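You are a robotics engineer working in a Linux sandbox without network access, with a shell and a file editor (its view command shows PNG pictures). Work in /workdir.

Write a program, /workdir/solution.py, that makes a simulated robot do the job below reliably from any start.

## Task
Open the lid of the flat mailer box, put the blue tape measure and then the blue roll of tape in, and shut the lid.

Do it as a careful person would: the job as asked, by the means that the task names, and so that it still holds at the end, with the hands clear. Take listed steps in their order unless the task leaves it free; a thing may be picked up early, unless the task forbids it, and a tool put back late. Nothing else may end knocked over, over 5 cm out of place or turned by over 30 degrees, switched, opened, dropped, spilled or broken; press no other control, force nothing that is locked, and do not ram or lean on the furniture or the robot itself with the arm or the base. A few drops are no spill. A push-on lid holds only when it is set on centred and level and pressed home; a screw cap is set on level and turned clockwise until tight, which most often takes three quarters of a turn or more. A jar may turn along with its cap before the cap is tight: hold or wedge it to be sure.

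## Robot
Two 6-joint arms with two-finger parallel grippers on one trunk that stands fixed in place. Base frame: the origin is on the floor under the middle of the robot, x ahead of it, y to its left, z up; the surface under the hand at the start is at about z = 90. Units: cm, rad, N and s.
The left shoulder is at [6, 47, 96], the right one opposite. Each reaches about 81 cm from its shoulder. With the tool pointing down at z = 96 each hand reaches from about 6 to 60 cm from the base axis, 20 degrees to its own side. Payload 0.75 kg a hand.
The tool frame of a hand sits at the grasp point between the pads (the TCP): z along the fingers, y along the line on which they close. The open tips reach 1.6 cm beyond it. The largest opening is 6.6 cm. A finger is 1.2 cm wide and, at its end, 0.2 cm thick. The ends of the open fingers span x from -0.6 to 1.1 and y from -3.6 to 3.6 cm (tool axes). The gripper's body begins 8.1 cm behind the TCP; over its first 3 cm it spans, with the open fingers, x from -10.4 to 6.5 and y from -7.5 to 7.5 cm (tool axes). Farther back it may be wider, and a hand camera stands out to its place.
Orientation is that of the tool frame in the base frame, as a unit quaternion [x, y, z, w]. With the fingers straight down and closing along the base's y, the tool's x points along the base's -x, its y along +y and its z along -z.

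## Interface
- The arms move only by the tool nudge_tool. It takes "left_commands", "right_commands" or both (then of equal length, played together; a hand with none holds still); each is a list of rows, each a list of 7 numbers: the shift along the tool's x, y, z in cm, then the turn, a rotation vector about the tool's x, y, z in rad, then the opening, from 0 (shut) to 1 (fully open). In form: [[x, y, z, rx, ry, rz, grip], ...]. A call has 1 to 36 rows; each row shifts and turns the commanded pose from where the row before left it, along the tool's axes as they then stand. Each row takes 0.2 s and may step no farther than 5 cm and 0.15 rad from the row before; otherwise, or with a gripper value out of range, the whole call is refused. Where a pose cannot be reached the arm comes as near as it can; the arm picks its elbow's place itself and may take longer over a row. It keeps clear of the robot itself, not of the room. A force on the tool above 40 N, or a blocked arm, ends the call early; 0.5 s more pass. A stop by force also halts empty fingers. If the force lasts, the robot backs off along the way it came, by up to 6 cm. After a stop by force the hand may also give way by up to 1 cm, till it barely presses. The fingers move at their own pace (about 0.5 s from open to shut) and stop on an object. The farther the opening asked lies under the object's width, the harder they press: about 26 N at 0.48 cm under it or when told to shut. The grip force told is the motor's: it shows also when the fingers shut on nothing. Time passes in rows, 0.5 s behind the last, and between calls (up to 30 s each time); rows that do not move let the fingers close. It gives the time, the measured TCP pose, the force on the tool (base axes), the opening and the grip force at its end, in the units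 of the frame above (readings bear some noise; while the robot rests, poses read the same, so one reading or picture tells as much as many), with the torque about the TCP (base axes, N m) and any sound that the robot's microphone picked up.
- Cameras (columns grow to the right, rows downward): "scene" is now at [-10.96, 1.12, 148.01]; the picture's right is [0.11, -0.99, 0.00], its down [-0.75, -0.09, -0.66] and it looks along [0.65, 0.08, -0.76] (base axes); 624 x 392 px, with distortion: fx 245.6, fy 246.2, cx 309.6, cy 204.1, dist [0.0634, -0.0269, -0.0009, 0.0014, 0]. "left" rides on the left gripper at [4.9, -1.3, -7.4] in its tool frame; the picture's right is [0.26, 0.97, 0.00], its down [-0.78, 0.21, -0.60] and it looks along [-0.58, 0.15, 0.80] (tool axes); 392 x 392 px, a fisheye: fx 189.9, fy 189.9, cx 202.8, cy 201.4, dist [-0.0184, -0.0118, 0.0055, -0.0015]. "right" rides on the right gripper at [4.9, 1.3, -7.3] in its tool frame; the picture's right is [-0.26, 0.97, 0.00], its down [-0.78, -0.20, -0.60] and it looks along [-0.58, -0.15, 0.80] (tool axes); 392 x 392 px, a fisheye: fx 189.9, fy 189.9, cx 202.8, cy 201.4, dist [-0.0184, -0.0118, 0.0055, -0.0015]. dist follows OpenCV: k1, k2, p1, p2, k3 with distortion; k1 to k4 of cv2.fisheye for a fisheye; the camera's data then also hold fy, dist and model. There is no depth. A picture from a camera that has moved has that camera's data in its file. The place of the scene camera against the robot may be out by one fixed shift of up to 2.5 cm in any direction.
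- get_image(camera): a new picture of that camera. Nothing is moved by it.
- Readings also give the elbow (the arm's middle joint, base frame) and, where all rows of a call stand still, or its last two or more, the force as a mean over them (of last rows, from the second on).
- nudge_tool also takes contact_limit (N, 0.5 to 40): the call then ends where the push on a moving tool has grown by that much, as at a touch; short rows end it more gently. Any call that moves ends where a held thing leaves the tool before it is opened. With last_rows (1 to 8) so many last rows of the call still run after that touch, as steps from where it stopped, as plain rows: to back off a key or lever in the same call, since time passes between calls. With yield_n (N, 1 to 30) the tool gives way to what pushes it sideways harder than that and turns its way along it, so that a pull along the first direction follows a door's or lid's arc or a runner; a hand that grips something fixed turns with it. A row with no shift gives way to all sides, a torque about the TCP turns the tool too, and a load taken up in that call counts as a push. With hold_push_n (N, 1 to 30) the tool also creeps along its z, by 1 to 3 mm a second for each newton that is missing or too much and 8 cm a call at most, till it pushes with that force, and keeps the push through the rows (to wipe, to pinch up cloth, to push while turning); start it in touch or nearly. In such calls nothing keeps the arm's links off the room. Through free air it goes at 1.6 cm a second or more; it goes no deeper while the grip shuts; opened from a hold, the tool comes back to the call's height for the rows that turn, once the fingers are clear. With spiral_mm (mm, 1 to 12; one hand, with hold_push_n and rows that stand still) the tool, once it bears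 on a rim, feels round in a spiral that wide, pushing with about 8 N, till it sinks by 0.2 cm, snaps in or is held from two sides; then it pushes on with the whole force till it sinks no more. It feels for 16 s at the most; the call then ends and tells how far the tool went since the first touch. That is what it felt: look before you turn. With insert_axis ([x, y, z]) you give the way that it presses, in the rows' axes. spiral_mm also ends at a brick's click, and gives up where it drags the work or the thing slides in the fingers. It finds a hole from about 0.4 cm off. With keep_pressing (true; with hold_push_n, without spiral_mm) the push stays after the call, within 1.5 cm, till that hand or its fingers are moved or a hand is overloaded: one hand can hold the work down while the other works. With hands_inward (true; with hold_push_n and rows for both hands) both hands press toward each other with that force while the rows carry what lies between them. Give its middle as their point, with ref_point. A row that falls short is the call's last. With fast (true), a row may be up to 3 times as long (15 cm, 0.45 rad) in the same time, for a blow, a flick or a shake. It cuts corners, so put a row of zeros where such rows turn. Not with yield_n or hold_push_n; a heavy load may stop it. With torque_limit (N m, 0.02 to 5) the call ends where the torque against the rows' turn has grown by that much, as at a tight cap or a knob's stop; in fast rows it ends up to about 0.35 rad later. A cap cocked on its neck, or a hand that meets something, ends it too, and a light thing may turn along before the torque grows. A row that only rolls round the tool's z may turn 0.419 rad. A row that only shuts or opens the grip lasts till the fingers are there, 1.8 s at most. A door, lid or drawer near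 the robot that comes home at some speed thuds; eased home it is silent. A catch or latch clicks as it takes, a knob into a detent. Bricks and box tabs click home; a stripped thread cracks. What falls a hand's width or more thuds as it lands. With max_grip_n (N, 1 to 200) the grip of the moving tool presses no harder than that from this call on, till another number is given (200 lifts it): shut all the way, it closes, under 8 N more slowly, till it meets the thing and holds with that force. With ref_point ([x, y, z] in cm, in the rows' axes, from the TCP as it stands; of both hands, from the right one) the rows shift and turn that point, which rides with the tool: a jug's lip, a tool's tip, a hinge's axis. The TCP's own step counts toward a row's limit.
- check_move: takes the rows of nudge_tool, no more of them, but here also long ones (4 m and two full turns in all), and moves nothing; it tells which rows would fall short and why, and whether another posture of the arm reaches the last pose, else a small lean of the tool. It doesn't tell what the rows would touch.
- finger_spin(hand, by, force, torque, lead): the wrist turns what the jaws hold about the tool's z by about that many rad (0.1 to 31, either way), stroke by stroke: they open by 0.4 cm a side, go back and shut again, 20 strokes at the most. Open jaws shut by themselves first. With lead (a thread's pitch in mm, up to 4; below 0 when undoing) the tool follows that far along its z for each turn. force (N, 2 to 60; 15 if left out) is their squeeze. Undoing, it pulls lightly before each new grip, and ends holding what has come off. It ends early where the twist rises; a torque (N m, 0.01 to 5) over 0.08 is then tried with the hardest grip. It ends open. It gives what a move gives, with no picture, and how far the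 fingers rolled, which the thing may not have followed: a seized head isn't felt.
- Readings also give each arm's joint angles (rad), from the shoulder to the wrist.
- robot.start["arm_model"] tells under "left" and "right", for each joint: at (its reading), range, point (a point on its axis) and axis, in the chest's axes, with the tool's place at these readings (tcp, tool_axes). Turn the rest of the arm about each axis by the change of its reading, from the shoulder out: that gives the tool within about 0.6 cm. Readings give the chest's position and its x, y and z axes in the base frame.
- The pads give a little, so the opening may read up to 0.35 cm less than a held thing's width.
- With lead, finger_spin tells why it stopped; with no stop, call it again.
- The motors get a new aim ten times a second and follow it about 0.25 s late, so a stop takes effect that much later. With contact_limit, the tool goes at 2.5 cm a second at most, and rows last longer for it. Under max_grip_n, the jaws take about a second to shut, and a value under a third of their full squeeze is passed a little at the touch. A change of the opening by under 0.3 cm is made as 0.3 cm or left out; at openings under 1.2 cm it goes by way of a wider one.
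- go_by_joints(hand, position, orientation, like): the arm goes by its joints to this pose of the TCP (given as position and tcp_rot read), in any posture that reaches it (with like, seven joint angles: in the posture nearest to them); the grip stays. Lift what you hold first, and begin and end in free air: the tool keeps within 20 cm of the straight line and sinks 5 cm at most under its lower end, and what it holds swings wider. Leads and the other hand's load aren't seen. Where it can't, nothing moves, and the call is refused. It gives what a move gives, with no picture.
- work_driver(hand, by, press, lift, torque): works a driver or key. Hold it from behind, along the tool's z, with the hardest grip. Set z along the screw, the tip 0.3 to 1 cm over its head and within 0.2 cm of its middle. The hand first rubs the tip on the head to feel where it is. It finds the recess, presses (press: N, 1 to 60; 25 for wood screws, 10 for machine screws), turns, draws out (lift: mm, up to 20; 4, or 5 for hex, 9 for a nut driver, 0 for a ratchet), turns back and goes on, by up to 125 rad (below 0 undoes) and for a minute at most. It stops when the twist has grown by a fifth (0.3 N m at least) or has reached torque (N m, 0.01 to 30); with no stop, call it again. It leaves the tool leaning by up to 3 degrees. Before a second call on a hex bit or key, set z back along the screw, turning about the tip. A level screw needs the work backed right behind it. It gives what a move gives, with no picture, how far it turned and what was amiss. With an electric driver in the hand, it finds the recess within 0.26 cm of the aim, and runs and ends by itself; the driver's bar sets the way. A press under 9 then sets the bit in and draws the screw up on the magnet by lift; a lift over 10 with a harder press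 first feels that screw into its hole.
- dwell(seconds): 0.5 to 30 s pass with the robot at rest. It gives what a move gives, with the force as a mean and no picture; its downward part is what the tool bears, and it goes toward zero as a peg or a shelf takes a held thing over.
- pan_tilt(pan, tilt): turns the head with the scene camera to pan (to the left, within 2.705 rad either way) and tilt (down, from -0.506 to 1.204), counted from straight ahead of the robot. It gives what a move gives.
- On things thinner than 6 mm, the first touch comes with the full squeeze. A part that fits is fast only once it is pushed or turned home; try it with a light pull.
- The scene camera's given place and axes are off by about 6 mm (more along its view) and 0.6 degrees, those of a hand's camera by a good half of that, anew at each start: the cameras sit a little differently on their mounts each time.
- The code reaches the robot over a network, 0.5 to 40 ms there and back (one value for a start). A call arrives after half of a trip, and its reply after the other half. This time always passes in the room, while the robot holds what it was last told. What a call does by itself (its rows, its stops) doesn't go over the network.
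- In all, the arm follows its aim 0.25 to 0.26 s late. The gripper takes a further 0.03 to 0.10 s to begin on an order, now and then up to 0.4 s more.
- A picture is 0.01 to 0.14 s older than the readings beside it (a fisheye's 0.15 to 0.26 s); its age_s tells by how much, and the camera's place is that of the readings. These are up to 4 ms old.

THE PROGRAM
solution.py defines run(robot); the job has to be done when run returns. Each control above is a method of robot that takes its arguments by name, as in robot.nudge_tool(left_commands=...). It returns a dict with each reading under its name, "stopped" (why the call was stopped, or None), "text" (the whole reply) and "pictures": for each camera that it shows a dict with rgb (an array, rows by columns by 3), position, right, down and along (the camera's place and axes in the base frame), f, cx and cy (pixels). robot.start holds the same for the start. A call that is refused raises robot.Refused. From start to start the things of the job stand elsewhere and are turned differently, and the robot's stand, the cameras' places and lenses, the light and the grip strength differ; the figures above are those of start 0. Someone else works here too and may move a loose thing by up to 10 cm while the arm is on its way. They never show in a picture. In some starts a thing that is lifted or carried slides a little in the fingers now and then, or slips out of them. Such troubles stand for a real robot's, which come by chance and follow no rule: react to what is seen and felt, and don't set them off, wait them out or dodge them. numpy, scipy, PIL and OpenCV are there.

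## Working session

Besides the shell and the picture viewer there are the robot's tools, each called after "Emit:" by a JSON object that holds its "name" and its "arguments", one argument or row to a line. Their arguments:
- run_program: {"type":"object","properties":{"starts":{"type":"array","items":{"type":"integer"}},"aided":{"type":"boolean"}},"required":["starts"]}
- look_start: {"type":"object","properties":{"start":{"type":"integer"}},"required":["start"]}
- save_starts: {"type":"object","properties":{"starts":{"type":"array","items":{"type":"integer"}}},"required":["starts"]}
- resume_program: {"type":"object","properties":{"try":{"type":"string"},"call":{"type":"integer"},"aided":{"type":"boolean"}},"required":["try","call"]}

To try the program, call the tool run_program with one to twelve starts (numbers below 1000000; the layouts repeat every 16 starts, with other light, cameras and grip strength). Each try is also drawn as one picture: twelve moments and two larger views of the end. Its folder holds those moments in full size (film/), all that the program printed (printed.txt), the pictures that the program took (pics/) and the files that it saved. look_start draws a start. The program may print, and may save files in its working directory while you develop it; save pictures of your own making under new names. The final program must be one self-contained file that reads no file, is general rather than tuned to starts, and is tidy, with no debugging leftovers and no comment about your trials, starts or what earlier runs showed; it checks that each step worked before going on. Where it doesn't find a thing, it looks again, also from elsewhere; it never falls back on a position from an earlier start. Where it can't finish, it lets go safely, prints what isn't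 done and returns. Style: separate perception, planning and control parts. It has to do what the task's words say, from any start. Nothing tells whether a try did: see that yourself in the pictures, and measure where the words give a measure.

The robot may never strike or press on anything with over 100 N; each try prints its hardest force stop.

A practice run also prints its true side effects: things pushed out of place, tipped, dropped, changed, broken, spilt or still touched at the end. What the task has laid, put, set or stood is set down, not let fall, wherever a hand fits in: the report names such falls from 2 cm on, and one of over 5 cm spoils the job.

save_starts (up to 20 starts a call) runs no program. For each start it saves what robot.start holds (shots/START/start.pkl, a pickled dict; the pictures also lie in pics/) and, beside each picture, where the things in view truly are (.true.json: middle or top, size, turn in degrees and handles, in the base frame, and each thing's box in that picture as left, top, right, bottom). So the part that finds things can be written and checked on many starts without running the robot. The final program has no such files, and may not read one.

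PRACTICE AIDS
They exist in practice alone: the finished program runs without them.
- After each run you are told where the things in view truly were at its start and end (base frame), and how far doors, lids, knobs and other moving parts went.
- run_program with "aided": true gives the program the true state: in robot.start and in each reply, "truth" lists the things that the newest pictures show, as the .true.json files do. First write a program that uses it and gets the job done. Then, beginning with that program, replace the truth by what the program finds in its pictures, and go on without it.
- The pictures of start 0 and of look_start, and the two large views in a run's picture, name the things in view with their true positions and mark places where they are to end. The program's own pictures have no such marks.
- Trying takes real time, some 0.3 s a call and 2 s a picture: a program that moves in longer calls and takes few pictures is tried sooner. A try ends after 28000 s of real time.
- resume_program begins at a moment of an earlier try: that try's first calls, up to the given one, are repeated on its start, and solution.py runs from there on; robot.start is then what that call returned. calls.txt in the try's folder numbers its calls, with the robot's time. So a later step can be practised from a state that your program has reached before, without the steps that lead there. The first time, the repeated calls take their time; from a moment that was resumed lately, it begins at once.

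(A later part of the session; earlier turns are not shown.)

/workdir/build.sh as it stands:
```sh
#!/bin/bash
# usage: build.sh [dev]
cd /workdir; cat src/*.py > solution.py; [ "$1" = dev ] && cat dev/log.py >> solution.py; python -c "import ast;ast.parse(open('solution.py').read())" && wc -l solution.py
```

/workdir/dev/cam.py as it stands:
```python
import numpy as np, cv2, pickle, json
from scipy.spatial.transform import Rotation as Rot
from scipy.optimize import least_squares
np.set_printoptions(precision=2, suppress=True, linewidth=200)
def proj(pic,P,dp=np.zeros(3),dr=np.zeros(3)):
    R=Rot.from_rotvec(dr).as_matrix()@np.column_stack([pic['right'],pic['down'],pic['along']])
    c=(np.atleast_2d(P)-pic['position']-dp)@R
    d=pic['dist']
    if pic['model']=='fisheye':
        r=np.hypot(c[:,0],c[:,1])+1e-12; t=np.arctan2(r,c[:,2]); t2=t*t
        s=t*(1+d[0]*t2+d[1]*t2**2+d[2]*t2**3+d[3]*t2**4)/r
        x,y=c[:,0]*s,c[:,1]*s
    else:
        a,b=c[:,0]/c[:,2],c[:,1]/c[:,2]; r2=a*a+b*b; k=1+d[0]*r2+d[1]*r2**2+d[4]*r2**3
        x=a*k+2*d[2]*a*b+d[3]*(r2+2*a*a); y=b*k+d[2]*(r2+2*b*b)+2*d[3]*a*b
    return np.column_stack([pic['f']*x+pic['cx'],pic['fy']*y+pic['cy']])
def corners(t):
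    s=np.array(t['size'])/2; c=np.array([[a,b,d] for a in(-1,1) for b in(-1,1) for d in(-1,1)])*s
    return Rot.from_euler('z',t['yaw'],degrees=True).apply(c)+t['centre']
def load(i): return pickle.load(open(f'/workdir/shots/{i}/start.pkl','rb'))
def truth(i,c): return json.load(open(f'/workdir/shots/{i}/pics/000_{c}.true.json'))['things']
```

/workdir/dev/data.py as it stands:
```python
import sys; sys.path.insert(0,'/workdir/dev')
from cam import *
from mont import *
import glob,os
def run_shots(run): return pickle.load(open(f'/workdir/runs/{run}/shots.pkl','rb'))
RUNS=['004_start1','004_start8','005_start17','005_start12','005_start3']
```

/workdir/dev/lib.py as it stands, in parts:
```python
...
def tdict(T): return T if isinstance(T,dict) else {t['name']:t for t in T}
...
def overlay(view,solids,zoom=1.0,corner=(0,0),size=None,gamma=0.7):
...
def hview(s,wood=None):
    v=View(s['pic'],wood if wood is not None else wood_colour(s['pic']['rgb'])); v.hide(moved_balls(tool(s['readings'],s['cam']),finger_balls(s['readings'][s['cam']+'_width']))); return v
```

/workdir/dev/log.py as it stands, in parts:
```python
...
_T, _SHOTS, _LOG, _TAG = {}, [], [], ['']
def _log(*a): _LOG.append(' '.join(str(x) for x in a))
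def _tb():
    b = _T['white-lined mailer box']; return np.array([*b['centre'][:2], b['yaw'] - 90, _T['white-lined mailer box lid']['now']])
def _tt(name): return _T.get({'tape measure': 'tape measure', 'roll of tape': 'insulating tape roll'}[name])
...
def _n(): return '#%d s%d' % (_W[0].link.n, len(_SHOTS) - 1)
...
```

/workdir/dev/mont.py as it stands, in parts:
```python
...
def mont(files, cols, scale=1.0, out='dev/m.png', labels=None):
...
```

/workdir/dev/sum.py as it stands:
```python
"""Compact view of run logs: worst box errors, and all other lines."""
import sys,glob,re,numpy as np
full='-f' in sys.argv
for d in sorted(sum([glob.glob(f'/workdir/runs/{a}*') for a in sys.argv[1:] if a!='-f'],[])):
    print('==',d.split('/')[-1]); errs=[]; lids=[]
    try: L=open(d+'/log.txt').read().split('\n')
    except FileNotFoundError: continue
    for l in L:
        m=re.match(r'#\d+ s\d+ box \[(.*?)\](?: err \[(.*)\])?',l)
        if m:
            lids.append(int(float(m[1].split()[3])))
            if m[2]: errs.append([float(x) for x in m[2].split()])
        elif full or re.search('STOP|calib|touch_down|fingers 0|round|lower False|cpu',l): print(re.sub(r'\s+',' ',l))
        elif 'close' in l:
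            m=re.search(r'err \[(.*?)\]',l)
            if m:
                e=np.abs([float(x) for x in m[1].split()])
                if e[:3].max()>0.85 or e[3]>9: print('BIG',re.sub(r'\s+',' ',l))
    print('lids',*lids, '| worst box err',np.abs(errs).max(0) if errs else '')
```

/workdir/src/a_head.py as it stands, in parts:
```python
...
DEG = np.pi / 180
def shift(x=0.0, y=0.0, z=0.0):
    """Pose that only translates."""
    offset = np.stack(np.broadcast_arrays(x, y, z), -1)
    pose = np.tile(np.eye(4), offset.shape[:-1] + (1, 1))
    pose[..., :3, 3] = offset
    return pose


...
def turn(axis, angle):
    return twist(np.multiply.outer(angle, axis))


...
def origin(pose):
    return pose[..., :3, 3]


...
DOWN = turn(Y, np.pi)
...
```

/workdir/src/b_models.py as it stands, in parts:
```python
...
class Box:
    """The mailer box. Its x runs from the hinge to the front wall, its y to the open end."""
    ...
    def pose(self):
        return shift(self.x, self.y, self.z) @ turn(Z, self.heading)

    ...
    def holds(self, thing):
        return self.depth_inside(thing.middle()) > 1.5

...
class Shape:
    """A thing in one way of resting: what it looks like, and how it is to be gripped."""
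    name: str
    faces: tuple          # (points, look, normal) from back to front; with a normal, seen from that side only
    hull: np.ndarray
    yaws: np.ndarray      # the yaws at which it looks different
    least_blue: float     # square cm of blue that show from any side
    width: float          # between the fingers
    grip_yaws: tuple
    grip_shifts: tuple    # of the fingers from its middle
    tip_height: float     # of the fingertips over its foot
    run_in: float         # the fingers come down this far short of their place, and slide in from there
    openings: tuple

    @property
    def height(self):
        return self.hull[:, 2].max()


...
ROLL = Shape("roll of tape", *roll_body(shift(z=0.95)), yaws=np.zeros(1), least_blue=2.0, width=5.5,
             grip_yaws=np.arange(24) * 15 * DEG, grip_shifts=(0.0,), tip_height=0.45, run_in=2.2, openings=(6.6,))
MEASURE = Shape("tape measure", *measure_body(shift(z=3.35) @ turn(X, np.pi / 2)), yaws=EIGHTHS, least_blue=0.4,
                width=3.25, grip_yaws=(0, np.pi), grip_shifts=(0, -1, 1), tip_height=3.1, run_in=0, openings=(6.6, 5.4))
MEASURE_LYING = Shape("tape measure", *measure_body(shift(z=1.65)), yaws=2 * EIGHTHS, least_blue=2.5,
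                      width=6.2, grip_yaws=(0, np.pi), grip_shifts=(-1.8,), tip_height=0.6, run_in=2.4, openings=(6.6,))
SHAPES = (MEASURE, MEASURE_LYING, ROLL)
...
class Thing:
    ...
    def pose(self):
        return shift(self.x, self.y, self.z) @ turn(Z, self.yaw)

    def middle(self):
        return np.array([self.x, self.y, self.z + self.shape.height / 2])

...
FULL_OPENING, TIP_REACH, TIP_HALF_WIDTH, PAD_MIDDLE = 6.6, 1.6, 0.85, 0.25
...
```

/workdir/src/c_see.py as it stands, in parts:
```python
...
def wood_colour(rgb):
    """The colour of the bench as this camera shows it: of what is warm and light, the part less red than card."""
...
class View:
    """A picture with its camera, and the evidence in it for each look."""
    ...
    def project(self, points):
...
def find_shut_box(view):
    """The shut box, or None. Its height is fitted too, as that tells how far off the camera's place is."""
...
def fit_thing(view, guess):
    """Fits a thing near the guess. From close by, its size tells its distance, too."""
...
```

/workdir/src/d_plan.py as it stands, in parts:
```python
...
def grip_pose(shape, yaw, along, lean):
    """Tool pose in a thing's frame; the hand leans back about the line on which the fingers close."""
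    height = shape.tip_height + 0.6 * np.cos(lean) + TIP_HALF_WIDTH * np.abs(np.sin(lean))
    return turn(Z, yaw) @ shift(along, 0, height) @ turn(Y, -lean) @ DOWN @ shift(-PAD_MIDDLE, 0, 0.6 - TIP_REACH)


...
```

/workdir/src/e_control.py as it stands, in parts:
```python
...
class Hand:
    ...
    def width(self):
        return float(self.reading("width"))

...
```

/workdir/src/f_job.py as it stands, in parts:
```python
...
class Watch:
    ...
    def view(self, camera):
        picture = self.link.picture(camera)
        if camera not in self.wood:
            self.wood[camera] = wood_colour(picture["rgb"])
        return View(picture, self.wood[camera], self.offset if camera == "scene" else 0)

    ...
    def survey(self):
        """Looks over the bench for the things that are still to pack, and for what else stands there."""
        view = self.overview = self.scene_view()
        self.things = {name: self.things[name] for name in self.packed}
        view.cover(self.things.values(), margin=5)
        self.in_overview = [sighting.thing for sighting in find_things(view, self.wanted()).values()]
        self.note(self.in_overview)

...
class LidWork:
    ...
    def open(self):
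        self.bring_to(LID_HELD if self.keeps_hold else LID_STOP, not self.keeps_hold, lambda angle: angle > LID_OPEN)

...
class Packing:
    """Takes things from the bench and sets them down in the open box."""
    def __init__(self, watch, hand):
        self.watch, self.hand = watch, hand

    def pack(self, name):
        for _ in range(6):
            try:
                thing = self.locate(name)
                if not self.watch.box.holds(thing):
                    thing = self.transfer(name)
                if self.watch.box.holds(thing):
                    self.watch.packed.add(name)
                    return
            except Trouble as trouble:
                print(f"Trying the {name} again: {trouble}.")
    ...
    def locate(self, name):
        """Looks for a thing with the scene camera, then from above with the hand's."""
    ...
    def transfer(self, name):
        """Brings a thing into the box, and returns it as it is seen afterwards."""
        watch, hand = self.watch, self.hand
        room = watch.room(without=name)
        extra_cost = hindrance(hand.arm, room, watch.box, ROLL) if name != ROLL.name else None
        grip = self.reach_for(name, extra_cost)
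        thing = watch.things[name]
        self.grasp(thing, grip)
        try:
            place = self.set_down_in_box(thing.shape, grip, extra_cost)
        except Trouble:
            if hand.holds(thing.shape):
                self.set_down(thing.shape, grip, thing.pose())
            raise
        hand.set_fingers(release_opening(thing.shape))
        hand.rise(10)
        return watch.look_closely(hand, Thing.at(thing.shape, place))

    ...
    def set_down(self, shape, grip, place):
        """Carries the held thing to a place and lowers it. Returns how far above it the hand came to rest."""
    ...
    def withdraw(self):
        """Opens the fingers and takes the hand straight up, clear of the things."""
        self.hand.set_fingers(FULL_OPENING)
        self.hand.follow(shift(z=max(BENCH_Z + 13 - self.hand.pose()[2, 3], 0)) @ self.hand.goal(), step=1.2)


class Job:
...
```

```bash
cd /workdir/dev; python sum.py 011_start9 011_start10 011_start11 011_start13 011_start15;  python sum.py -f 011_start14; grep -n "^start\|side eff" ../runs/011_start14/printed.txt | head
```

```text
== 011_start10
#5 s2 calibrate True [ 45. -11.7 -1.3 0. ] err [ 0.3 -0.5 -0.3 0. ] offset [-1.9 -2.4 0.2]
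BIG #37 s16 close tape [51.2 34.2 90.2 37.3] err [-0. -0.9 0.2 -5.7] hand [ 51. 34.1 100. ]
#45 s16 fingers 0 3.17 at [50.9 33.8 95. ] lean 36
#52 s17 touch_down [0. 0.1 0.7] aim [ 0. -0. 0.2] [ 8.5 -12.7 13.4]
BIG #56 s18 close tape [ 40.6 -7.8 90.8 -67.4] err [ 0.1 -1.4 0.4 -1.4] hand [ 40. -6.5 105. ]
BIG #63 s21 close roll [48. 21.3 89.8 0. ] err [-0. -0.9 -0.2 0. ] hand [ 45. 23.8 100. ]
BIG #67 s22 close roll [47.9 21.3 89.7 0. ] err [-0.1 -0.9 -0.3 0. ] hand [46. 22.4 94.9]
#75 s22 fingers 0 5.28 at [48.1 21.2 92.1] lean 21
#84 s23 touch_down [ 0.3 -0.3 -0.2] aim [ 0. -0. -1.2] [ 6.6 -8.2 19.1]
BIG #88 s24 close roll [ 42.2 0.7 90.2 -37.2] err [-0. -1.2 -0.2 0. ] hand [ 41.7 0.8 100.7]
cpu 58
lids 0 0 0 18 51 85 120 150 150 150 150 150 150 150 150 126 95 53 22 0 0 | worst box err [0.5 0.9 0.5 4. ]
== 011_start11
#5 s2 calibrate True [ 36.8 -6.2 179.2 0. ] err [-0.1 0.1 -0.8 0. ] offset [ 0.8 -0.9 -0.2]
#38 s15 fingers 0 3.2 at [42.5 26.6 94.9] lean 0
#44 s16 touch_down [ 0.1 -0. 0.3] aim [0. 0. 0.2] [ 6.9 -13.2 16.3]
#72 s23 fingers 0 5.12 at [33.3 29.2 92.6] lean 10
#79 s24 touch_down [ 0.4 -0.1 0.4] aim [ 0. -0. -0.5] [ 9.1 -10.6 18.4]
cpu 59
lids 0 0 0 16 43 71 112 111 111 113 103 102 86 41 16 0 0 | worst box err [ 0.5  0.4  1.5 14. ]
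== 011_start13
#6 s2 calibrate True [ 36.5 -19. -6.3 0. ] err [-1. 0.1 -0.3 0. ] offset [-1.8 1.8 1.1]
#45 s16 fingers 0 3.17 at [34.4 28.1 94.8] lean 36
#53 s17 touch_down [ 0.1 0.1 -0.7] aim [-0. -0. -0.5] [ 3.7 -6.2 10. ]
BIG #71 s23 close roll [47.2 11.5 90. 0. ] err [1. 0.4 0. 0. ] hand [42.2 11.5 99. ]
BIG #74 s24 close roll [47.1 11.3 90. 0. ] err [ 0.9 0.2 -0. 0. ] hand [44.5 11.5 95.3]
#80 s24 fingers 0 5.54 at [46.6 11.4 92.3] lean 36
#87 s25 touch_down [0.1 0.1 0.1] aim [ 0. 0. -0.5] [ 5.7 -6.1 8.8]
cpu 58
lids 0 0 0 18 53 86 126 150 150 150 149 150 150 150 150 127 96 58 22 0 0 | worst box err [1.4 0.2 1.  2.9]
== 011_start15
#6 s2 calibrate True [ 47.3 -15.5 -4.5 0. ] err [-0.1 0.1 1.5 0. ] offset [ 0.1 1.3 -0.6]
#49 s16 fingers 0 3.17 at [32. 25.3 95.8] lean 35
#55 s17 touch_down [ 0.3 -0.1 0.6] aim [0. 0. 0.2] [ 9.4 -13.9 15.2]
#80 s23 fingers 0 5.59 at [50.6 21.2 92.6] lean 44
#88 s24 touch_down [ 0.5 -0. 0.1] aim [-0. 0. -0.5] [ 8.2 -6.8 11. ]
cpu 65
lids 0 0 0 17 45 79 117 150 149 149 150 150 150 150 150 129 98 60 21 0 0 | worst box err [0.7 0.4 1.7 1. ]
== 011_start9
#6 s2 calibrate True [ 42.5 -16.1 -5.1 0. ] err [ 0.2 -0.1 -0.1 0. ] offset [-0.9 -1.5 0.1]
#45 s16 fingers 0 3.2 at [30.2 27.3 95.3] lean 36
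#52 s17 touch_down [ 0.1 -0.1 0.9] aim [ 0. -0. 0.2] [ 6.6 -11.5 15.9]
BIG #56 s18 close tape [ 37.8 -9.5 90.8 -64. ] err [ 0. 0.9 0.4 -1. ] hand [ 37.1 -8.7 104.8]
#72 s22 fingers 0 5.22 at [29.8 20.5 92.5] lean 20
#81 s23 touch_down [ 0.3 -0.4 0.2] aim [-0. 0. -0.5] [ 8.3 -10.4 16.7]
cpu 63
lids 0 0 0 16 48 83 124 149 149 150 149 149 149 150 149 125 95 51 23 0 0 | worst box err [0.5 0.4 1.2 2.2]
== 011_start14
#2 s0 find_box [ 41.8 -26.4 -2.5 0. ] err [ 1.4 -0.4 0.5 0. ] offset [0. 0. 0.]
#3 s1 survey roll [39.7 6. 90. 0. ] err [ 0.8 -0.2 0. 0. ] tape [29.2 27.2 90. 39.6] err [ 0.5 -0.2 0. 0.6]
#6 s2 calibrate True [ 40.6 -26.1 -2.5 0. ] err [ 0.2 -0.1 0.5 0. ] offset [-1.2 0.4 0. ]
#10 s4 survey roll [38.5 6.4 90. 0. ] err [-0.4 0.2 0. 0. ] tape [28.1 27.6 90. 39.5] err [-0.6 0.2 0. 0.5]
#18 s6 forked left 23 [ 6. 6. 6. -1.2 -1.2 -1.2 -1.2 -1.2 -1.2 -1.2 -1.2 -8.4 -8.4] [20. 20. 10. 10. 10. 10. 10. 10. 10. 10. 10. 10. 10.]
#34 s14 survey roll [38.5 6.4 90. 0. ] err [-0.4 0.2 0. 0. ] tape [28.1 27.6 90. 40.8] err [-0.6 0.2 0. 1.8]
#37 s15 close tape [28.7 26.8 90.5 43.3] err [-0. -0.6 0.5 4.3] hand [ 25.9 25.7 104. ]
#40 s16 close tape [28.5 26.6 90.6 44.1] err [-0.2 -0.8 0.6 5.1] hand [ 28.3 26.4 100.5]
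#43 s16 lower True [-0.1 -0.1 0.3] [-0.8 -1.7 5.8]
#46 s16 fingers 0 3.21 at [28.2 26.2 95.5] lean 44
#53 s17 touch_down [ 0. -0.1 0.4] aim [ 0. -0. 0.2] [ 8.1 -11.3 10.8]
#54 s17 fingers 5.25 5.3 at [ 32.9 -13.5 95.8] lean 44
#57 s18 close tape [ 32.4 -13.9 90.9 -97.3] err [-0.6 0.6 0.5 2.7] hand [ 33. -13.3 104.9]
#61 s20 survey roll [38.5 6.4 90. 0. ] err [-0.4 0.2 0. 0. ]
#65 s21 close roll [38.5 6.3 89.9 0. ] err [-0.4 0.1 -0.1 0. ] hand [38.3 11.8 98.9]
#68 s22 close roll [33. 4.2 90.1 0. ] err [-0.6 -0.5 0.1 0. ] hand [38.4 9.2 95. ]
#71 s23 close roll [33.2 4.8 90. 0. ] err [-0.4 0.1 -0. 0. ] hand [33.2 9.4 97.9]
#74 s24 close roll [33.2 4.7 90.1 0. ] err [-0.4 -0. 0.1 0. ] hand [33.2 7.7 95.2]
#78 s24 lower True [ 0.2 -0.4 0.3] [ 1.1 -0.4 6.6]
#83 s24 fingers 0 5.07 at [33.1 5.2 92.5] lean 44
 #86 STOP stopped in row 8 (left hand): the held thing left the tool; the commanded pose is now the measured one 
#87 s25 fingers 6.6 6.6 at [33.5 8.8 97. ] lean 35
#91 s27 survey roll [33. 7.5 90. 0. ] err [-0.4 0.2 0. 0. ]
#94 s28 close roll [33. 7.4 89.9 0. ] err [-0.4 0.1 -0.1 0. ] hand [32.9 12.8 99.7]
#98 s29 close roll [33.1 7.1 89.9 0. ] err [-0.3 -0.2 -0.1 0. ] hand [32.9 10.1 95.1]
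#101 s29 lower True [ 0.3 -0.4 0.4] [1.2 0. 5.3]
#107 s29 fingers 0 5.64 at [33.1 7.6 92.2] lean 44
 #110 STOP stopped in row 6 (left hand): the held thing left the tool; the commanded pose is now the measured one 
#111 s30 fingers 6.6 6.56 at [ 33. 7.7 104.7] lean 43
#115 s32 survey roll [30.6 7.2 90. 0. ] err [-0.4 0.1 0. 0. ]
#118 s33 close roll [30.6 7.3 90. 0. ] err [-0.4 0.2 0. 0. ] hand [ 30.5 12.4 100.1]
#122 s34 close roll [30.7 6.8 89.9 0. ] err [-0.3 -0.3 -0.1 0. ] hand [30.6 9.9 95.2]
#125 s34 lower True [ 0.3 -0.4 0.4] [ 0.8 -0.2 6.6]
#132 s34 fingers 0 5.36 at [30.7 7.2 92.3] lean 45
#140 s35 touch_down [ 0.2 -0.4 -0. ] aim [ 0. -0. -1.2] [ 8.3 -10.7 8.8]
#141 s35 fingers 6.6 6.56 at [ 43. -11.6 92.7] lean 45
#144 s36 close roll [ 42.5 -11.3 90.7 22.2] err [-0.7 0.2 0.3 0. ] hand [ 42.9 -11.3 100.1]
#145 s36 fingers 6.6 6.56 at [ 42.9 -11.3 100.2] lean 43
#153 s38 forked left 23 [-8.4 -8.4 -8.4 -1.2 -1.2 -1.2 -1.2 -1.2 -1.2 -1.2 -1.2 6. 6. ] [10. 10. 10. 10. 10. 10. 10. 10. 10. 10. 10. 20. 20.]
cpu 77

lids 0 0 0 16 49 84 118 150 150 150 150 150 150 150 150 150 150 150 150 128 96 54 21 0 0 | worst box err [0.5 0.4 1.2 6.1]
```

```bash
cd /workdir; sed -n '80,88p;104,112p' runs/011_start14/calls.txt | cut -c1-220; cat > solution.py <<'EOF'
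import numpy as np, os
from scipy.spatial.transform import Rotation
def run(robot):
    def look():
        r=robot.get_image(camera='left'); R=Rotation.from_quat(r['left_tcp_rot']).as_matrix()
        for t in r['truth']:
            if t['name'].startswith('insul'): print(np.round(t['centre'],2),t.get('tilt'),'in tool',np.round((np.array(t['centre'])-r['left_position'])@R,2),r['left_width'],r['left_grasp_force'])
        return R
    print(os.getcwd()); R=look()
    for k in range(3):
        robot.nudge_tool(left_commands=[[*(R.T@[0,0,1.0]),0,0,0,0]]*3); R=look()
EOF
```

```text
80 192.8 s nudge_tool
81 193.9 s nudge_tool
82 194.6 s nudge_tool
83 195.9 s nudge_tool
84 195.9 s get_image
85 197.8 s nudge_tool
86 201.7 s nudge_tool
87 203.2 s nudge_tool
88 204.9 s nudge_tool
104 233.4 s nudge_tool
105 234.1 s nudge_tool
106 234.9 s nudge_tool
107 236.2 s nudge_tool
108 236.2 s get_image
109 238.5 s nudge_tool
110 242.0 s nudge_tool
111 243.6 s nudge_tool
112 244.3 s nudge_tool
```

Emit:
{"name": "resume_program", "arguments": {
  "try": "011_start14",
  "call": 107,
  "aided": true
}}

```text
start 14: the program crashed; ended at 236 s after 1 calls; force stops 0; side effects: drawer insulating is still touched; picture: runs/012_start14/film.png
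truly, at the start (base frame, cm): white-lined mailer box lid middle [40.4, -26.0, 99.0], turned to -0.0 degrees (shut 0.0, open 150.0); tape measure middle [28.7, 27.4, 93.3], turned 39.0 degrees; white-lined mailer box middle [40.4, -26.0, 94.4], turned 87.0 degrees; insulating tape roll middle [38.9, 6.2, 90.9], turned -142.0 degrees; cable reel fourth socket flap middle [56.8, 49.4, 106.4], turned to 0.0 degrees (shut 0.0, open 95.0); cable reel first socket flap middle [60.4, 45.3, 109.6], turned to 0.0 degrees (shut 0.0, open 95.0); cable reel third socket flap middle [58.8, 47.0, 100.9], turned to -0.0 degrees (shut 0.0, open 95.0); order box long front flap middle [60.4, -35.0, 104.6], turned to 108.0 degrees (shut 0.0, open 190.0); cable reel second socket flap middle [62.5, 43.0, 104.1], turned to -0.0 degrees (shut 0.0, open 95.0); cable reel drum middle [65.4, 51.3, 105.2], turned to 0.0 degrees (shut 0.0, open 360.0); staple gun lever middle [54.8, 20.6, 103.2], turned to -0.0 degrees (shut 0.0, open 22.0); cable reel middle [65.8, 51.7, 105.8], turned -48.0 degrees; order box short right flap middle [70.0, -47.7, 104.2], turned to 102.0 degrees (shut 0.0, open 190.0); staple gun middle [54.5, 18.6, 96.1], turned -99.0 degrees; tape gun middle [63.8, -63.6, 93.3], turned -112.0 degrees; tape gun tape roll middle [49.8, -78.8, 92.8], turned to 0.1 degrees (shut 0.0, open 360.0)
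truly, at the end (base frame, cm): white-lined mailer box lid middle [13.0, -24.8, 106.2], turned to 150.0 degrees (shut 0.0, open 150.0); tape measure middle [33.0, -14.5, 93.7], turned -100.0 degrees; white-lined mailer box middle [40.1, -26.0, 94.4], turned 87.0 degrees; insulating tape roll middle [33.3, 7.3, 91.0], turned -172.0 degrees; white-lined mailer box end flap middle [29.6, -2.2, 94.6], turned to 43.0 degrees (shut 0.0, open 120.0); staple gun magazine slider middle [52.9, 8.4, 91.6], slid to 0.0 (shut 0.0, open 9.0); staple gun middle [54.5, 18.6, 96.1], turned -99.0 degrees; staple gun lever middle [54.8, 20.6, 103.2], turned to -0.0 degrees (shut 0.0, open 22.0); tape gun middle [42.6, -84.9, 93.3], turned -86.0 degrees; tape gun pressure roller middle [47.0, -90.3, 93.6], turned to -0.0 degrees (shut 0.0, open 360.0); tape gun tape roll middle [49.8, -78.8, 92.8], turned to 0.1 degrees (shut 0.0, open 360.0); sachet middle [42.8, -109.5, 90.8]
truly, parts that move: white-lined mailer box lid turns from 0 (shut) to 150 (open) degrees: -0 at the start, -0 to 150 on the way, 150 at the end; cable reel fourth socket flap turns from 0 (shut) to 95 (open) degrees: 0 at the start, 0 to 0 on the way, 0 at the end; cable reel first socket flap turns from 0 (shut) to 95 (open) degrees: 0 at the start, 0 to 0 on the way, 0 at the end; cable reel third socket flap turns from 0 (shut) to 95 (open) degrees: -0 at the start, -0 to -0 on the way, -0 at the end; order box long front flap turns from 0 (shut) to 190 (open) degrees: 108 at the start, 108 to 108 on the way, 108 at the end; cable reel second socket flap turns from 0 (shut) to 95 (open) degrees: -0 at the start, -0 to -0 on the way, -0 at the end; cable reel drum turns from 0 (shut) to 360 (open) degrees: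 0 at the start, 0 to 0 on the way, 0 at the end; staple gun lever turns from 0 (shut) to 22 (open) degrees: -0 at the start, -0 to -0 on the way, -0 at the end
/workdir/runs/012_start14
Traceback (most recent call last):
  File "solution.py", line 9, in run
    print(os.getcwd()); R=look()
                          ~~~~^^
  File "solution.py", line 5, in look
    r=robot.get_image(camera='left'); R=Rotation.from_quat(r['left_tcp_rot']).as_matrix()
                                                           ~^^^^^^^^^^^^^^^^
KeyError: 'left_tcp_rot'
```

```bash
cd /workdir; cat > solution.py <<'EOF'
import numpy as np, os
from scipy.spatial.transform import Rotation
def run(robot):
    def look():
        r=robot.dwell(seconds=0.5); p=robot.get_image(camera='left'); R=Rotation.from_quat(r['left_tcp_rot']).as_matrix()
        for t in p['truth']:
            if t['name'].startswith('insul'): print(np.round(t['centre'],2),t.get('tilt'),'in tool',np.round((np.array(t['centre'])-r['left_position'])@R,2),r['left_width'],r['left_grasp_force'])
        return R
    R=look()
    for k in range(4):
        print(robot.nudge_tool(left_commands=[[*(R.T@[0,0,1.0]),0,0,0,0]]*3)['stopped']); R=look()
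EOF
```

```text
(no output)
```

Emit:
{"name": "resume_program", "arguments": {
  "try": "011_start14",
  "call": 107,
  "aided": true
}}

```text
start 14: the program ran to its end; ended at 246 s after 14 calls; force stops 0; side effects: insulating tape roll was let fall 3 cm into its place; picture: runs/013_start14/film.png
truly, at the start (base frame, cm): white-lined mailer box lid middle [40.4, -26.0, 99.0], turned to -0.0 degrees (shut 0.0, open 150.0); tape measure middle [28.7, 27.4, 93.3], turned 39.0 degrees; white-lined mailer box middle [40.4, -26.0, 94.4], turned 87.0 degrees; insulating tape roll middle [38.9, 6.2, 90.9], turned -142.0 degrees; cable reel fourth socket flap middle [56.8, 49.4, 106.4], turned to 0.0 degrees (shut 0.0, open 95.0); cable reel first socket flap middle [60.4, 45.3, 109.6], turned to 0.0 degrees (shut 0.0, open 95.0); cable reel third socket flap middle [58.8, 47.0, 100.9], turned to -0.0 degrees (shut 0.0, open 95.0); order box long front flap middle [60.4, -35.0, 104.6], turned to 108.0 degrees (shut 0.0, open 190.0); cable reel second socket flap middle [62.5, 43.0, 104.1], turned to -0.0 degrees (shut 0.0, open 95.0); cable reel drum middle [65.4, 51.3, 105.2], turned to 0.0 degrees (shut 0.0, open 360.0); staple gun lever middle [54.8, 20.6, 103.2], turned to -0.0 degrees (shut 0.0, open 22.0); cable reel middle [65.8, 51.7, 105.8], turned -48.0 degrees; order box short right flap middle [70.0, -47.7, 104.2], turned to 102.0 degrees (shut 0.0, open 190.0); staple gun middle [54.5, 18.6, 96.1], turned -99.0 degrees; tape gun middle [63.8, -63.6, 93.3], turned -112.0 degrees; tape gun tape roll middle [49.8, -78.8, 92.8], turned to 0.1 degrees (shut 0.0, open 360.0)
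truly, at the end (base frame, cm): white-lined mailer box lid middle [13.0, -24.8, 106.2], turned to 150.0 degrees (shut 0.0, open 150.0); tape measure middle [33.0, -14.5, 93.7], turned -100.0 degrees; white-lined mailer box middle [40.1, -26.0, 94.4], turned 87.0 degrees; insulating tape roll middle [33.5, 7.7, 90.9], turned -167.0 degrees; white-lined mailer box end flap middle [29.6, -2.2, 94.6], turned to 43.0 degrees (shut 0.0, open 120.0); staple gun magazine slider middle [52.9, 8.4, 91.6], slid to 0.0 (shut 0.0, open 9.0); staple gun middle [54.5, 18.6, 96.1], turned -99.0 degrees; staple gun lever middle [54.8, 20.6, 103.2], turned to -0.0 degrees (shut 0.0, open 22.0); tape gun middle [42.6, -84.9, 93.3], turned -86.0 degrees; tape gun pressure roller middle [47.0, -90.3, 93.6], turned to -0.0 degrees (shut 0.0, open 360.0); tape gun tape roll middle [49.8, -78.8, 92.8], turned to 0.1 degrees (shut 0.0, open 360.0); sachet middle [42.8, -109.5, 90.8]
truly, parts that move: white-lined mailer box lid turns from 0 (shut) to 150 (open) degrees: -0 at the start, -0 to 150 on the way, 150 at the end; cable reel fourth socket flap turns from 0 (shut) to 95 (open) degrees: 0 at the start, 0 to 0 on the way, 0 at the end; cable reel first socket flap turns from 0 (shut) to 95 (open) degrees: 0 at the start, 0 to 0 on the way, 0 at the end; cable reel third socket flap turns from 0 (shut) to 95 (open) degrees: -0 at the start, -0 to -0 on the way, -0 at the end; order box long front flap turns from 0 (shut) to 190 (open) degrees: 108 at the start, 108 to 108 on the way, 108 at the end; cable reel second socket flap turns from 0 (shut) to 95 (open) degrees: -0 at the start, -0 to -0 on the way, -0 at the end; cable reel drum turns from 0 (shut) to 360 (open) degrees: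 0 at the start, 0 to 0 on the way, 0 at the end; staple gun lever turns from 0 (shut) to 22 (open) degrees: -0 at the start, -0 to -0 on the way, -0 at the end
[33.3  7.3 91. ] 0 in tool [0.63 0.25 1.09] 5.64 19.2
None
[33.1  7.4 92.1] 2 in tool [0.66 0.18 1.18] 5.64 19.2
None
[33.5  7.7 90.9] 0 in tool [3.82 0.71 4.15] 2.81 0.0
stopped in row 1 (left hand): the held thing left the tool; the commanded pose is now the measured one
[33.5  7.7 90.9] 0 in tool [3.96 0.82 4.28] 0.0 18.1
None
[33.5  7.7 90.9] 0 in tool [5.09 0.89 5.67] 0.0 18.1
```

```bash
cd /workdir; ls runs/013_start14/pics | head -20; cd dev; python - <<'EOF'
from lib import *
fs=sorted(glob.glob('/workdir/runs/013_start14/pics/*left.png'))
fs=[f for f in fs if int(f.split('/')[-1][:3])>0][-5:]
print(fs)
ims=[cv2.resize(cv2.imread(f)[90:290,100:300],(500,500),interpolation=cv2.INTER_CUBIC) for f in fs[:3]]
mont(ims,3,1.0,'/workdir/dev/m0.png',[f.split('/')[-1] for f in fs[:3]])
EOF
```

```text
134_left.json
134_left.png
137_left.json
137_left.png
140_left.json
140_left.png
143_left.json
143_left.png
146_left.json
146_left.png
['/workdir/runs/013_start14/pics/134_left.png', '/workdir/runs/013_start14/pics/137_left.png', '/workdir/runs/013_start14/pics/140_left.png', '/workdir/runs/013_start14/pics/143_left.png', '/workdir/runs/013_start14/pics/146_left.png']
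```

View /workdir/dev/m0.png

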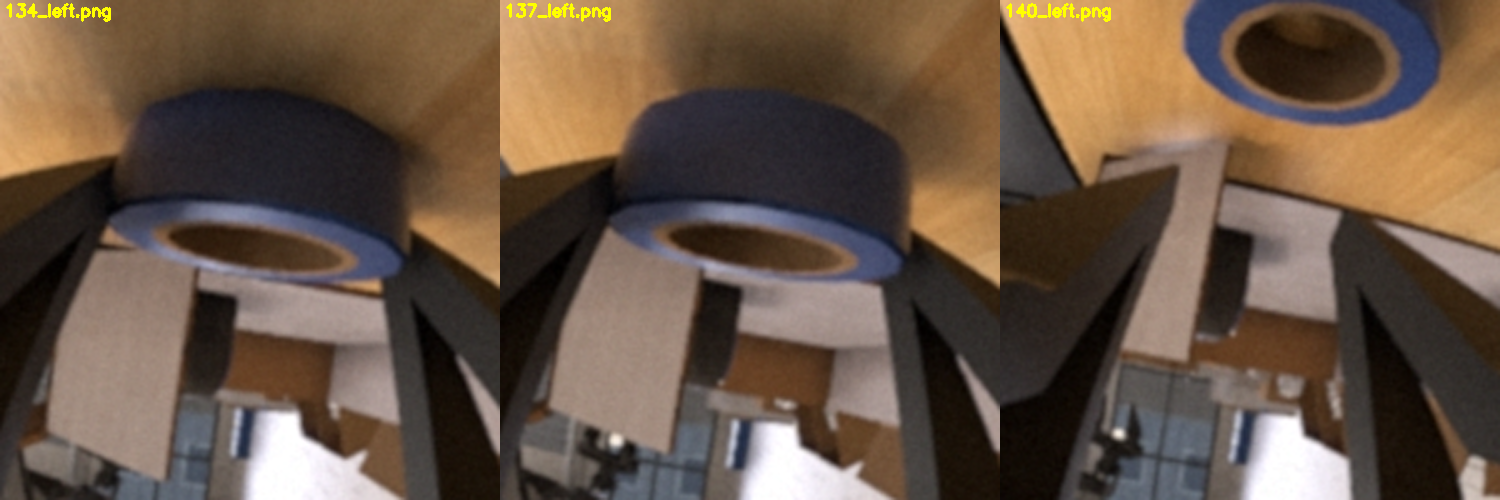

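```bash
cd /workdir; python - <<'EOF'
p='src/f_job.py'; s=open(p).read()
s=s.replace('''        self.watch, self.hand = watch, hand

    def pack(self, name):
        for _ in range(6):
            try:
                thing = self.locate(name)
                if not self.watch.box.holds(thing):
                    thing = self.transfer(name)
''','''        self.watch, self.hand = watch, hand
        self.has_slipped = False

    def pack(self, name):
        """A thing that slips out is taken up again and set down, even if it has landed in the box."""
        for _ in range(8):
            try:
                thing = self.locate(name)
                if self.has_slipped or not self.watch.box.holds(thing):
                    self.has_slipped = False
                    thing = self.transfer(name)
''')
s=s.replace('''            if hand.holds(thing.shape):
                self.set_down(thing.shape, grip, thing.pose())
            raise
''','''            self.has_slipped = not hand.holds(thing.shape)
            if not self.has_slipped:
                self.set_down(thing.shape, grip, thing.pose())
            raise
''')
open(p,'w').write(s)
EOF
python - <<'EOF'
import json
for t in json.load(open('/workdir/shots/12/pics/000_scene.true.json')) if True else []:
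    print(t) if isinstance(t,dict) and ('measure' in t['name'] or 'insul' in t['name']) else None
EOF
ls shots/12 shots/12/pics; grep -n "STOP\|fingers" runs/00[57]_start12/log.txt | cut -c1-200 | head -20
```

```text
shots/12:
pics
start.pkl

shots/12/pics:
000_left.json
000_left.png
000_left.true.json
000_right.json
000_right.png
000_right.true.json
000_scene.json
000_scene.png
000_scene.true.json
```

```bash
cd /workdir/dev; python - <<'EOF'
from lib import *
T=tdict(truth(12,'scene'))
for n in ('tape measure','insulating tape roll'): print(T[n])
d=pickle.load(open('/workdir/runs/005_start12/shots.pkl','rb')); sh=d['shots'] if isinstance(d,dict) else d
print(tdict(sh[23]['truth'])['tape measure'])
B=pickle.load(open('bench.pkl','rb')); ims=[]
for b in B:
    if b['true'][b['name']][0]==1:
        v=hview(b,b['wood']); t=b['true'][b['name']]; s=fit_thing(v,Thing(SHAPES[t[0]],*t[1:])); c=v.project(s.thing.middle())
        ims+= [overlay(v,[],4,c-75,(600,600)),overlay(v,[s.thing],4,c-75,(600,600))]
mont(ims[-2:],2,1.0,'/workdir/dev/m0.png',['','fit'])
EOF
```

```text
{'name': 'tape measure', 'centre': [27.1, 16.0, 93.3], 'size': [7.2, 3.2, 6.7], 'yaw': -125.0, 'tilt': 1, 'foot_top_z': [90.0, 96.7], 'box': [262, 213, 288, 243]}
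{'name': 'insulating tape roll', 'centre': [42.3, 15.4, 90.9], 'size': [5.8, 5.0, 1.9], 'yaw': 114.0, 'tilt': 0, 'foot_top_z': [90.0, 91.9], 'box': [278, 185, 296, 202]}
{'name': 'tape measure', 'centre': [31.3, 15.1, 91.6], 'size': [7.2, 3.2, 6.7], 'yaw': -130.0, 'tilt': 90, 'foot_top_z': [90.0, 93.2]}
```

View /workdir/dev/m0.png

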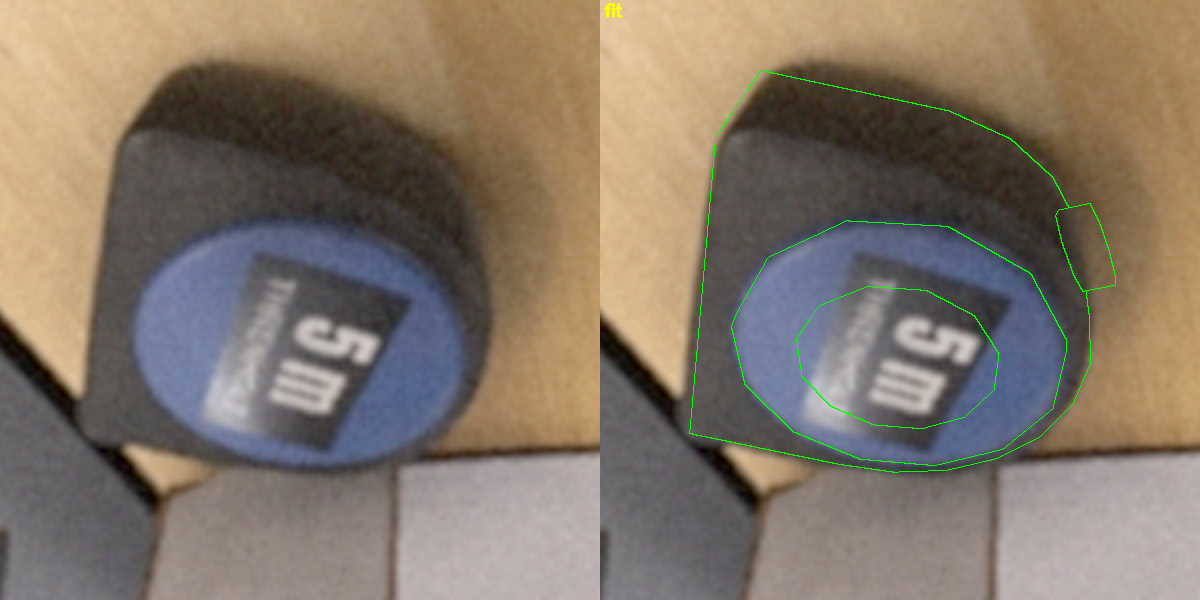

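```bash
cd /workdir; python - <<'EOF'
p='src/b_models.py'; s=open(p).read()
s=s.replace("    grip_shifts: tuple    # of the fingers from its middle\n","    grip_shifts: tuple    # of the fingers from its middle\n    grip_middle: float    # the y midway between the places that they press on\n")
s=s.replace("grip_shifts=(0.0,), tip_height","grip_shifts=(0.0,), grip_middle=0, tip_height")
s=s.replace("grip_shifts=(0, -1, 1), tip_height","grip_shifts=(0, -1, 1), grip_middle=0, tip_height")
s=s.replace("width=6.2, grip_yaws=(0, np.pi), grip_shifts=(-1.8,), tip_height=0.6, run_in=2.4","width=6.0, grip_yaws=(0, np.pi), grip_shifts=(-2.6,), grip_middle=-0.45, tip_height=0.6, run_in=1.8")
open(p,'w').write(s)
p='src/d_plan.py'; s=open(p).read()
s=s.replace("    return turn(Z, yaw) @ shift(along, 0, height) @ turn(Y, -lean) @ DOWN @ shift(-PAD_MIDDLE, 0, 0.6 - TIP_REACH)","    return (shift(y=shape.grip_middle) @ turn(Z, yaw) @ shift(along, 0, height) @ turn(Y, -lean) @ DOWN\n            @ shift(-PAD_MIDDLE, 0, 0.6 - TIP_REACH))")
open(p,'w').write(s)
EOF
cat > dev/resume.py <<'EOF'

# ---------------- resuming with an open lid (practice only) ----------------
import os
def resumed_job(robot):
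    n = int(os.getcwd().split('start')[-1])
    first = pickle.load(open(f'/workdir/shots/{n}/start.pkl', 'rb'))
    now = dict(first); now.update(robot.dwell(seconds=0.5)); robot.start = first
    job = Job(robot); link = job.watch.link; link.readings.update(now)
    for h in (job.left, job.right): h.aim = h.pose(); h.opening = min(h.width() + 0.05, 6.6)
    w = job.watch; w.wood = {c: wood_colour(first['pictures'][c]['rgb']) for c in ('scene',)}
    for t in json.load(open(f'/workdir/shots/{n}/pics/000_scene.true.json')): _T[t['name']] = t
    b = find_shut_box(View(first['pictures']['scene'], w.wood['scene'])); tb = _tb(); w.offset = np.array([tb[0] - b.x, tb[1] - b.y, 90 - b.z])
    w.view('scene'); tb = _tb(); w.box = Box(tb[0], tb[1], tb[2] * DEG, tb[3] * DEG); w.survey()
    return job
import json
_grasp = Packing.grasp
def grasp(self, thing, grip):
    self.watch.view('left'); _log(_n(), 'before', _tt(thing.shape.name))
    try: _grasp(self, thing, grip)
    finally: self.watch.view('left'); _log(_n(), 'after', _tt(thing.shape.name), origin(self.hand.pose()) - origin(thing.pose() @ grip.in_thing))
Packing.grasp = grasp
def _run(robot):
    job = resumed_job(robot); job.packing.withdraw()
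    try: job.packing.pack(MEASURE.name)
    except Trouble as t: print(t)
EOF
./build.sh dev; cat dev/resume.py >> solution.py; sed -i 's/for _ in range(8):/for _ in range(3):/' solution.py; sed -n '40,47p' runs/005_start12/calls.txt
```

```text
1601 solution.py
40 57.6 s get_image
41 58.9 s nudge_tool
42 61.5 s nudge_tool
43 61.5 s get_image
44 61.6 s get_image
45 62.7 s nudge_tool
46 63.8 s nudge_tool
47 63.8 s get_image
```

Emit:
{"name": "resume_program", "arguments": {
  "try": "005_start12",
  "call": 44,
  "aided": true
}}

```text
start 12: the program crashed; ended at 63 s after 1 calls; force stops 0; side effects: tape measure was dropped, not set down; tape measure was let fall 6 cm into its place; picture: runs/014_start12/film.png
truly, at the start (base frame, cm): white-lined mailer box lid middle [37.7, -12.8, 99.0], turned to -0.0 degrees (shut 0.0, open 150.0); tape measure middle [27.1, 16.0, 93.3], turned -125.0 degrees; white-lined mailer box middle [37.7, -12.8, 94.4], turned 85.0 degrees; insulating tape roll middle [42.3, 15.4, 90.9], turned 114.0 degrees; cable reel fourth socket flap middle [56.8, 59.4, 106.4], turned to 0.0 degrees (shut 0.0, open 95.0); cable reel first socket flap middle [60.4, 55.3, 109.6], turned to 0.0 degrees (shut 0.0, open 95.0); staple gun lever middle [54.8, 30.6, 103.2], turned to -0.0 degrees (shut 0.0, open 22.0); cable reel third socket flap middle [58.8, 57.0, 100.9], turned to -0.0 degrees (shut 0.0, open 95.0); cable reel second socket flap middle [62.5, 53.0, 104.1], turned to -0.0 degrees (shut 0.0, open 95.0); staple gun middle [54.5, 28.6, 96.1], turned -99.0 degrees; tape gun middle [42.6, -74.9, 93.3], turned -86.0 degrees; tape gun tape roll middle [49.8, -68.8, 92.8], turned to 0.1 degrees (shut 0.0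, open 360.0); order box long front flap middle [60.4, -25.0, 104.6], turned to 108.0 degrees (shut 0.0, open 190.0); cable reel drum middle [65.4, 61.3, 105.2], turned to 0.0 degrees (shut 0.0, open 360.0); tape gun middle [63.8, -53.6, 93.3], turned -112.0 degrees; white-lined mailer box end flap middle [28.3, 11.5, 94.6], turned to 43.0 degrees (shut 0.0, open 120.0)
truly, at the end (base frame, cm): white-lined mailer box lid middle [10.5, -10.5, 106.2], turned to 150.0 degrees (shut 0.0, open 150.0); tape measure middle [31.3, 15.1, 91.6], turned -130.0 degrees; white-lined mailer box middle [37.5, -12.8, 94.4], turned 85.0 degrees; insulating tape roll middle [42.3, 15.4, 90.9], turned 114.0 degrees; white-lined mailer box end flap middle [28.5, 10.3, 94.6], turned to 22.8 degrees (shut 0.0, open 120.0); staple gun magazine slider middle [52.9, 18.4, 91.6], slid to 0.0 (shut 0.0, open 9.0); staple gun lever middle [54.8, 30.6, 103.2], turned to -0.0 degrees (shut 0.0, open 22.0); marker cap middle [42.8, -91.0, 91.0], turned -84.0 degrees; tape gun middle [42.6, -74.9, 93.3], turned -86.0 degrees; staple gun middle [54.5, 28.6, 96.1], turned -99.0 degrees; sachet middle [42.8, -99.5, 90.8]; tape gun pressure roller middle [47.0, -80.3, 93.6], turned to -0.0 degrees (shut 0.0, open 360.0); marker pen middle [48.2, -90.4, 90.8], turned -84.0 degrees; sachet middle [36.4, -116.4, 90.8]; tape gun tape roll middle [49.8, -68.8, 92.8], turned to 0.1 degrees (shut 0.0, open 360.0); marker pen middle [57.3, -85.7, 90.8], turned 108.0 degrees
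truly, parts that move: white-lined mailer box lid turns from 0 (shut) to 150 (open) degrees: -0 at the start, -0 to 150 on the way, 150 at the end; cable reel fourth socket flap turns from 0 (shut) to 95 (open) degrees: 0 at the start, 0 to 0 on the way, 0 at the end; cable reel first socket flap turns from 0 (shut) to 95 (open) degrees: 0 at the start, 0 to 0 on the way, 0 at the end; staple gun lever turns from 0 (shut) to 22 (open) degrees: -0 at the start, -0 to -0 on the way, -0 at the end; cable reel third socket flap turns from 0 (shut) to 95 (open) degrees: -0 at the start, -0 to -0 on the way, -0 at the end; cable reel second socket flap turns from 0 (shut) to 95 (open) degrees: -0 at the start, -0 to -0 on the way, -0 at the end; tape gun tape roll turns from 0 (shut) to 360 (open) degrees: 0.1 at the start, 0.1 to 0.1 on the way, 0.1 at the end; order box long front flap turns from 0 (shut) to 190 (open) degrees: 108 at the start, 108 to 108 on the way, 108 at the end
Traceback (most recent call last):
  File "solution.py", line 1598, in run
    try: _run(robot)
         ~~~~^^^^^^^
  File "solution.py", line 1624, in _run
    job = resumed_job(robot); job.packing.withdraw()
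  File "solution.py", line 1612, in resumed_job
    for t in json.load(open(f'/workdir/shots/{n}/pics/000_scene.true.json')): _T[t['name']] = t
                                                                                 ~^^^^^^^^
TypeError: string indices must be integers, not 'str'
```

```bash
cd /workdir; python -c "
import json; d=json.load(open('shots/12/pics/000_scene.true.json')); print(d.keys())"; grep -n "def truth" -A3 dev/cam.py
```

```text
dict_keys(['time_s', 'things'])
21:def truth(i,c): return json.load(open(f'/workdir/shots/{i}/pics/000_{c}.true.json'))['things']
```

```bash
cd /workdir; sed -i "s/000_scene.true.json')):/000_scene.true.json'))['things']:/" dev/resume.py; cat > dev/mkresume.sh <<'EOF'
cd /workdir; ./build.sh dev; cat dev/resume.py $1 >> solution.py; sed -i 's/for _ in range(8):/for _ in range(3):/' solution.py
EOF
bash dev/mkresume.sh
```

```text
1601 solution.py
```

Emit:
{"name": "resume_program", "arguments": {
  "try": "005_start12",
  "call": 44,
  "aided": true
}}

```text
start 12: the program ran to its end; ended at 209 s after 64 calls; force stops 0; side effects: none; picture: runs/015_start12/film.png
truly, at the start (base frame, cm): white-lined mailer box lid middle [37.7, -12.8, 99.0], turned to -0.0 degrees (shut 0.0, open 150.0); tape measure middle [27.1, 16.0, 93.3], turned -125.0 degrees; white-lined mailer box middle [37.7, -12.8, 94.4], turned 85.0 degrees; insulating tape roll middle [42.3, 15.4, 90.9], turned 114.0 degrees; cable reel fourth socket flap middle [56.8, 59.4, 106.4], turned to 0.0 degrees (shut 0.0, open 95.0); cable reel first socket flap middle [60.4, 55.3, 109.6], turned to 0.0 degrees (shut 0.0, open 95.0); staple gun lever middle [54.8, 30.6, 103.2], turned to -0.0 degrees (shut 0.0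, open 22.0); cable reel third socket flap middle [58.8, 57.0, 100.9], turned to -0.0 degrees (shut 0.0, open 95.0); cable reel second socket flap middle [62.5, 53.0, 104.1], turned to -0.0 degrees (shut 0.0, open 95.0); staple gun middle [54.5, 28.6, 96.1], turned -99.0 degrees; tape gun middle [42.6, -74.9, 93.3], turned -86.0 degrees; tape gun tape roll middle [49.8, -68.8, 92.8], turned to 0.1 degrees (shut 0.0, open 360.0); order box long front flap middle [60.4, -25.0, 104.6], turned to 108.0 degrees (shut 0.0, open 190.0); cable reel drum middle [65.4, 61.3, 105.2], turned to 0.0 degrees (shut 0.0, open 360.0); tape gun middle [63.8, -53.6, 93.3], turned -112.0 degrees; white-lined mailer box end flap middle [28.3, 11.5, 94.6], turned to 43.0 degrees (shut 0.0, open 120.0)
truly, at the end (base frame, cm): white-lined mailer box lid middle [10.5, -10.5, 106.2], turned to 150.0 degrees (shut 0.0, open 150.0); tape measure middle [30.8, -4.9, 93.8], turned 84.0 degrees; white-lined mailer box middle [37.5, -12.8, 94.4], turned 85.0 degrees; insulating tape roll middle [42.3, 15.4, 90.9], turned 114.0 degrees; white-lined mailer box end flap middle [28.5, 10.3, 94.6], turned to 22.8 degrees (shut 0.0, open 120.0); marker cap middle [42.8, -91.0, 91.0], turned -84.0 degrees; tape gun middle [42.6, -74.9, 93.3], turned -86.0 degrees; sachet middle [42.8, -99.5, 90.8]; tape gun pressure roller middle [47.0, -80.3, 93.6], turned to -0.0 degrees (shut 0.0, open 360.0); staple gun magazine slider middle [52.9, 18.4, 91.6], slid to 0.0 (shut 0.0, open 9.0); marker pen middle [48.2, -90.4, 90.8], turned -84.0 degrees; order box long front flap middle [60.4, -25.0, 104.6], turned to 108.0 degrees (shut 0.0, open 190.0); sachet middle [36.4, -116.4, 90.8]; order box short left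 flap middle [70.0, -12.3, 104.2], turned to 102.0 degrees (shut 0.0, open 190.0); tape gun tape roll middle [49.8, -68.8, 92.8], turned to 0.1 degrees (shut 0.0, open 360.0); marker pen middle [57.3, -85.7, 90.8], turned 108.0 degrees
truly, parts that move: white-lined mailer box lid turns from 0 (shut) to 150 (open) degrees: -0 at the start, -0 to 150 on the way, 150 at the end; cable reel fourth socket flap turns from 0 (shut) to 95 (open) degrees: 0 at the start, 0 to 0 on the way, 0 at the end; cable reel first socket flap turns from 0 (shut) to 95 (open) degrees: 0 at the start, 0 to 0 on the way, 0 at the end; staple gun lever turns from 0 (shut) to 22 (open) degrees: -0 at the start, -0 to -0 on the way, -0 at the end; cable reel third socket flap turns from 0 (shut) to 95 (open) degrees: -0 at the start, -0 to -0 on the way, -0 at the end; cable reel second socket flap turns from 0 (shut) to 95 (open) degrees: -0 at the start, -0 to -0 on the way, -0 at the end; tape gun tape roll turns from 0 (shut) to 360 (open) degrees: 0.1 at the start, 0.1 to 0.1 on the way, 0.1 at the end; order box long front flap turns from 0 (shut) to 190 (open) degrees: 108 at the start, 108 to 108 on the way, 108 at the end
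Trying the tape measure again: the left hand was stopped: stopped in row 21 (left hand): the held thing left the tool; the commanded pose is now the measured one.
```

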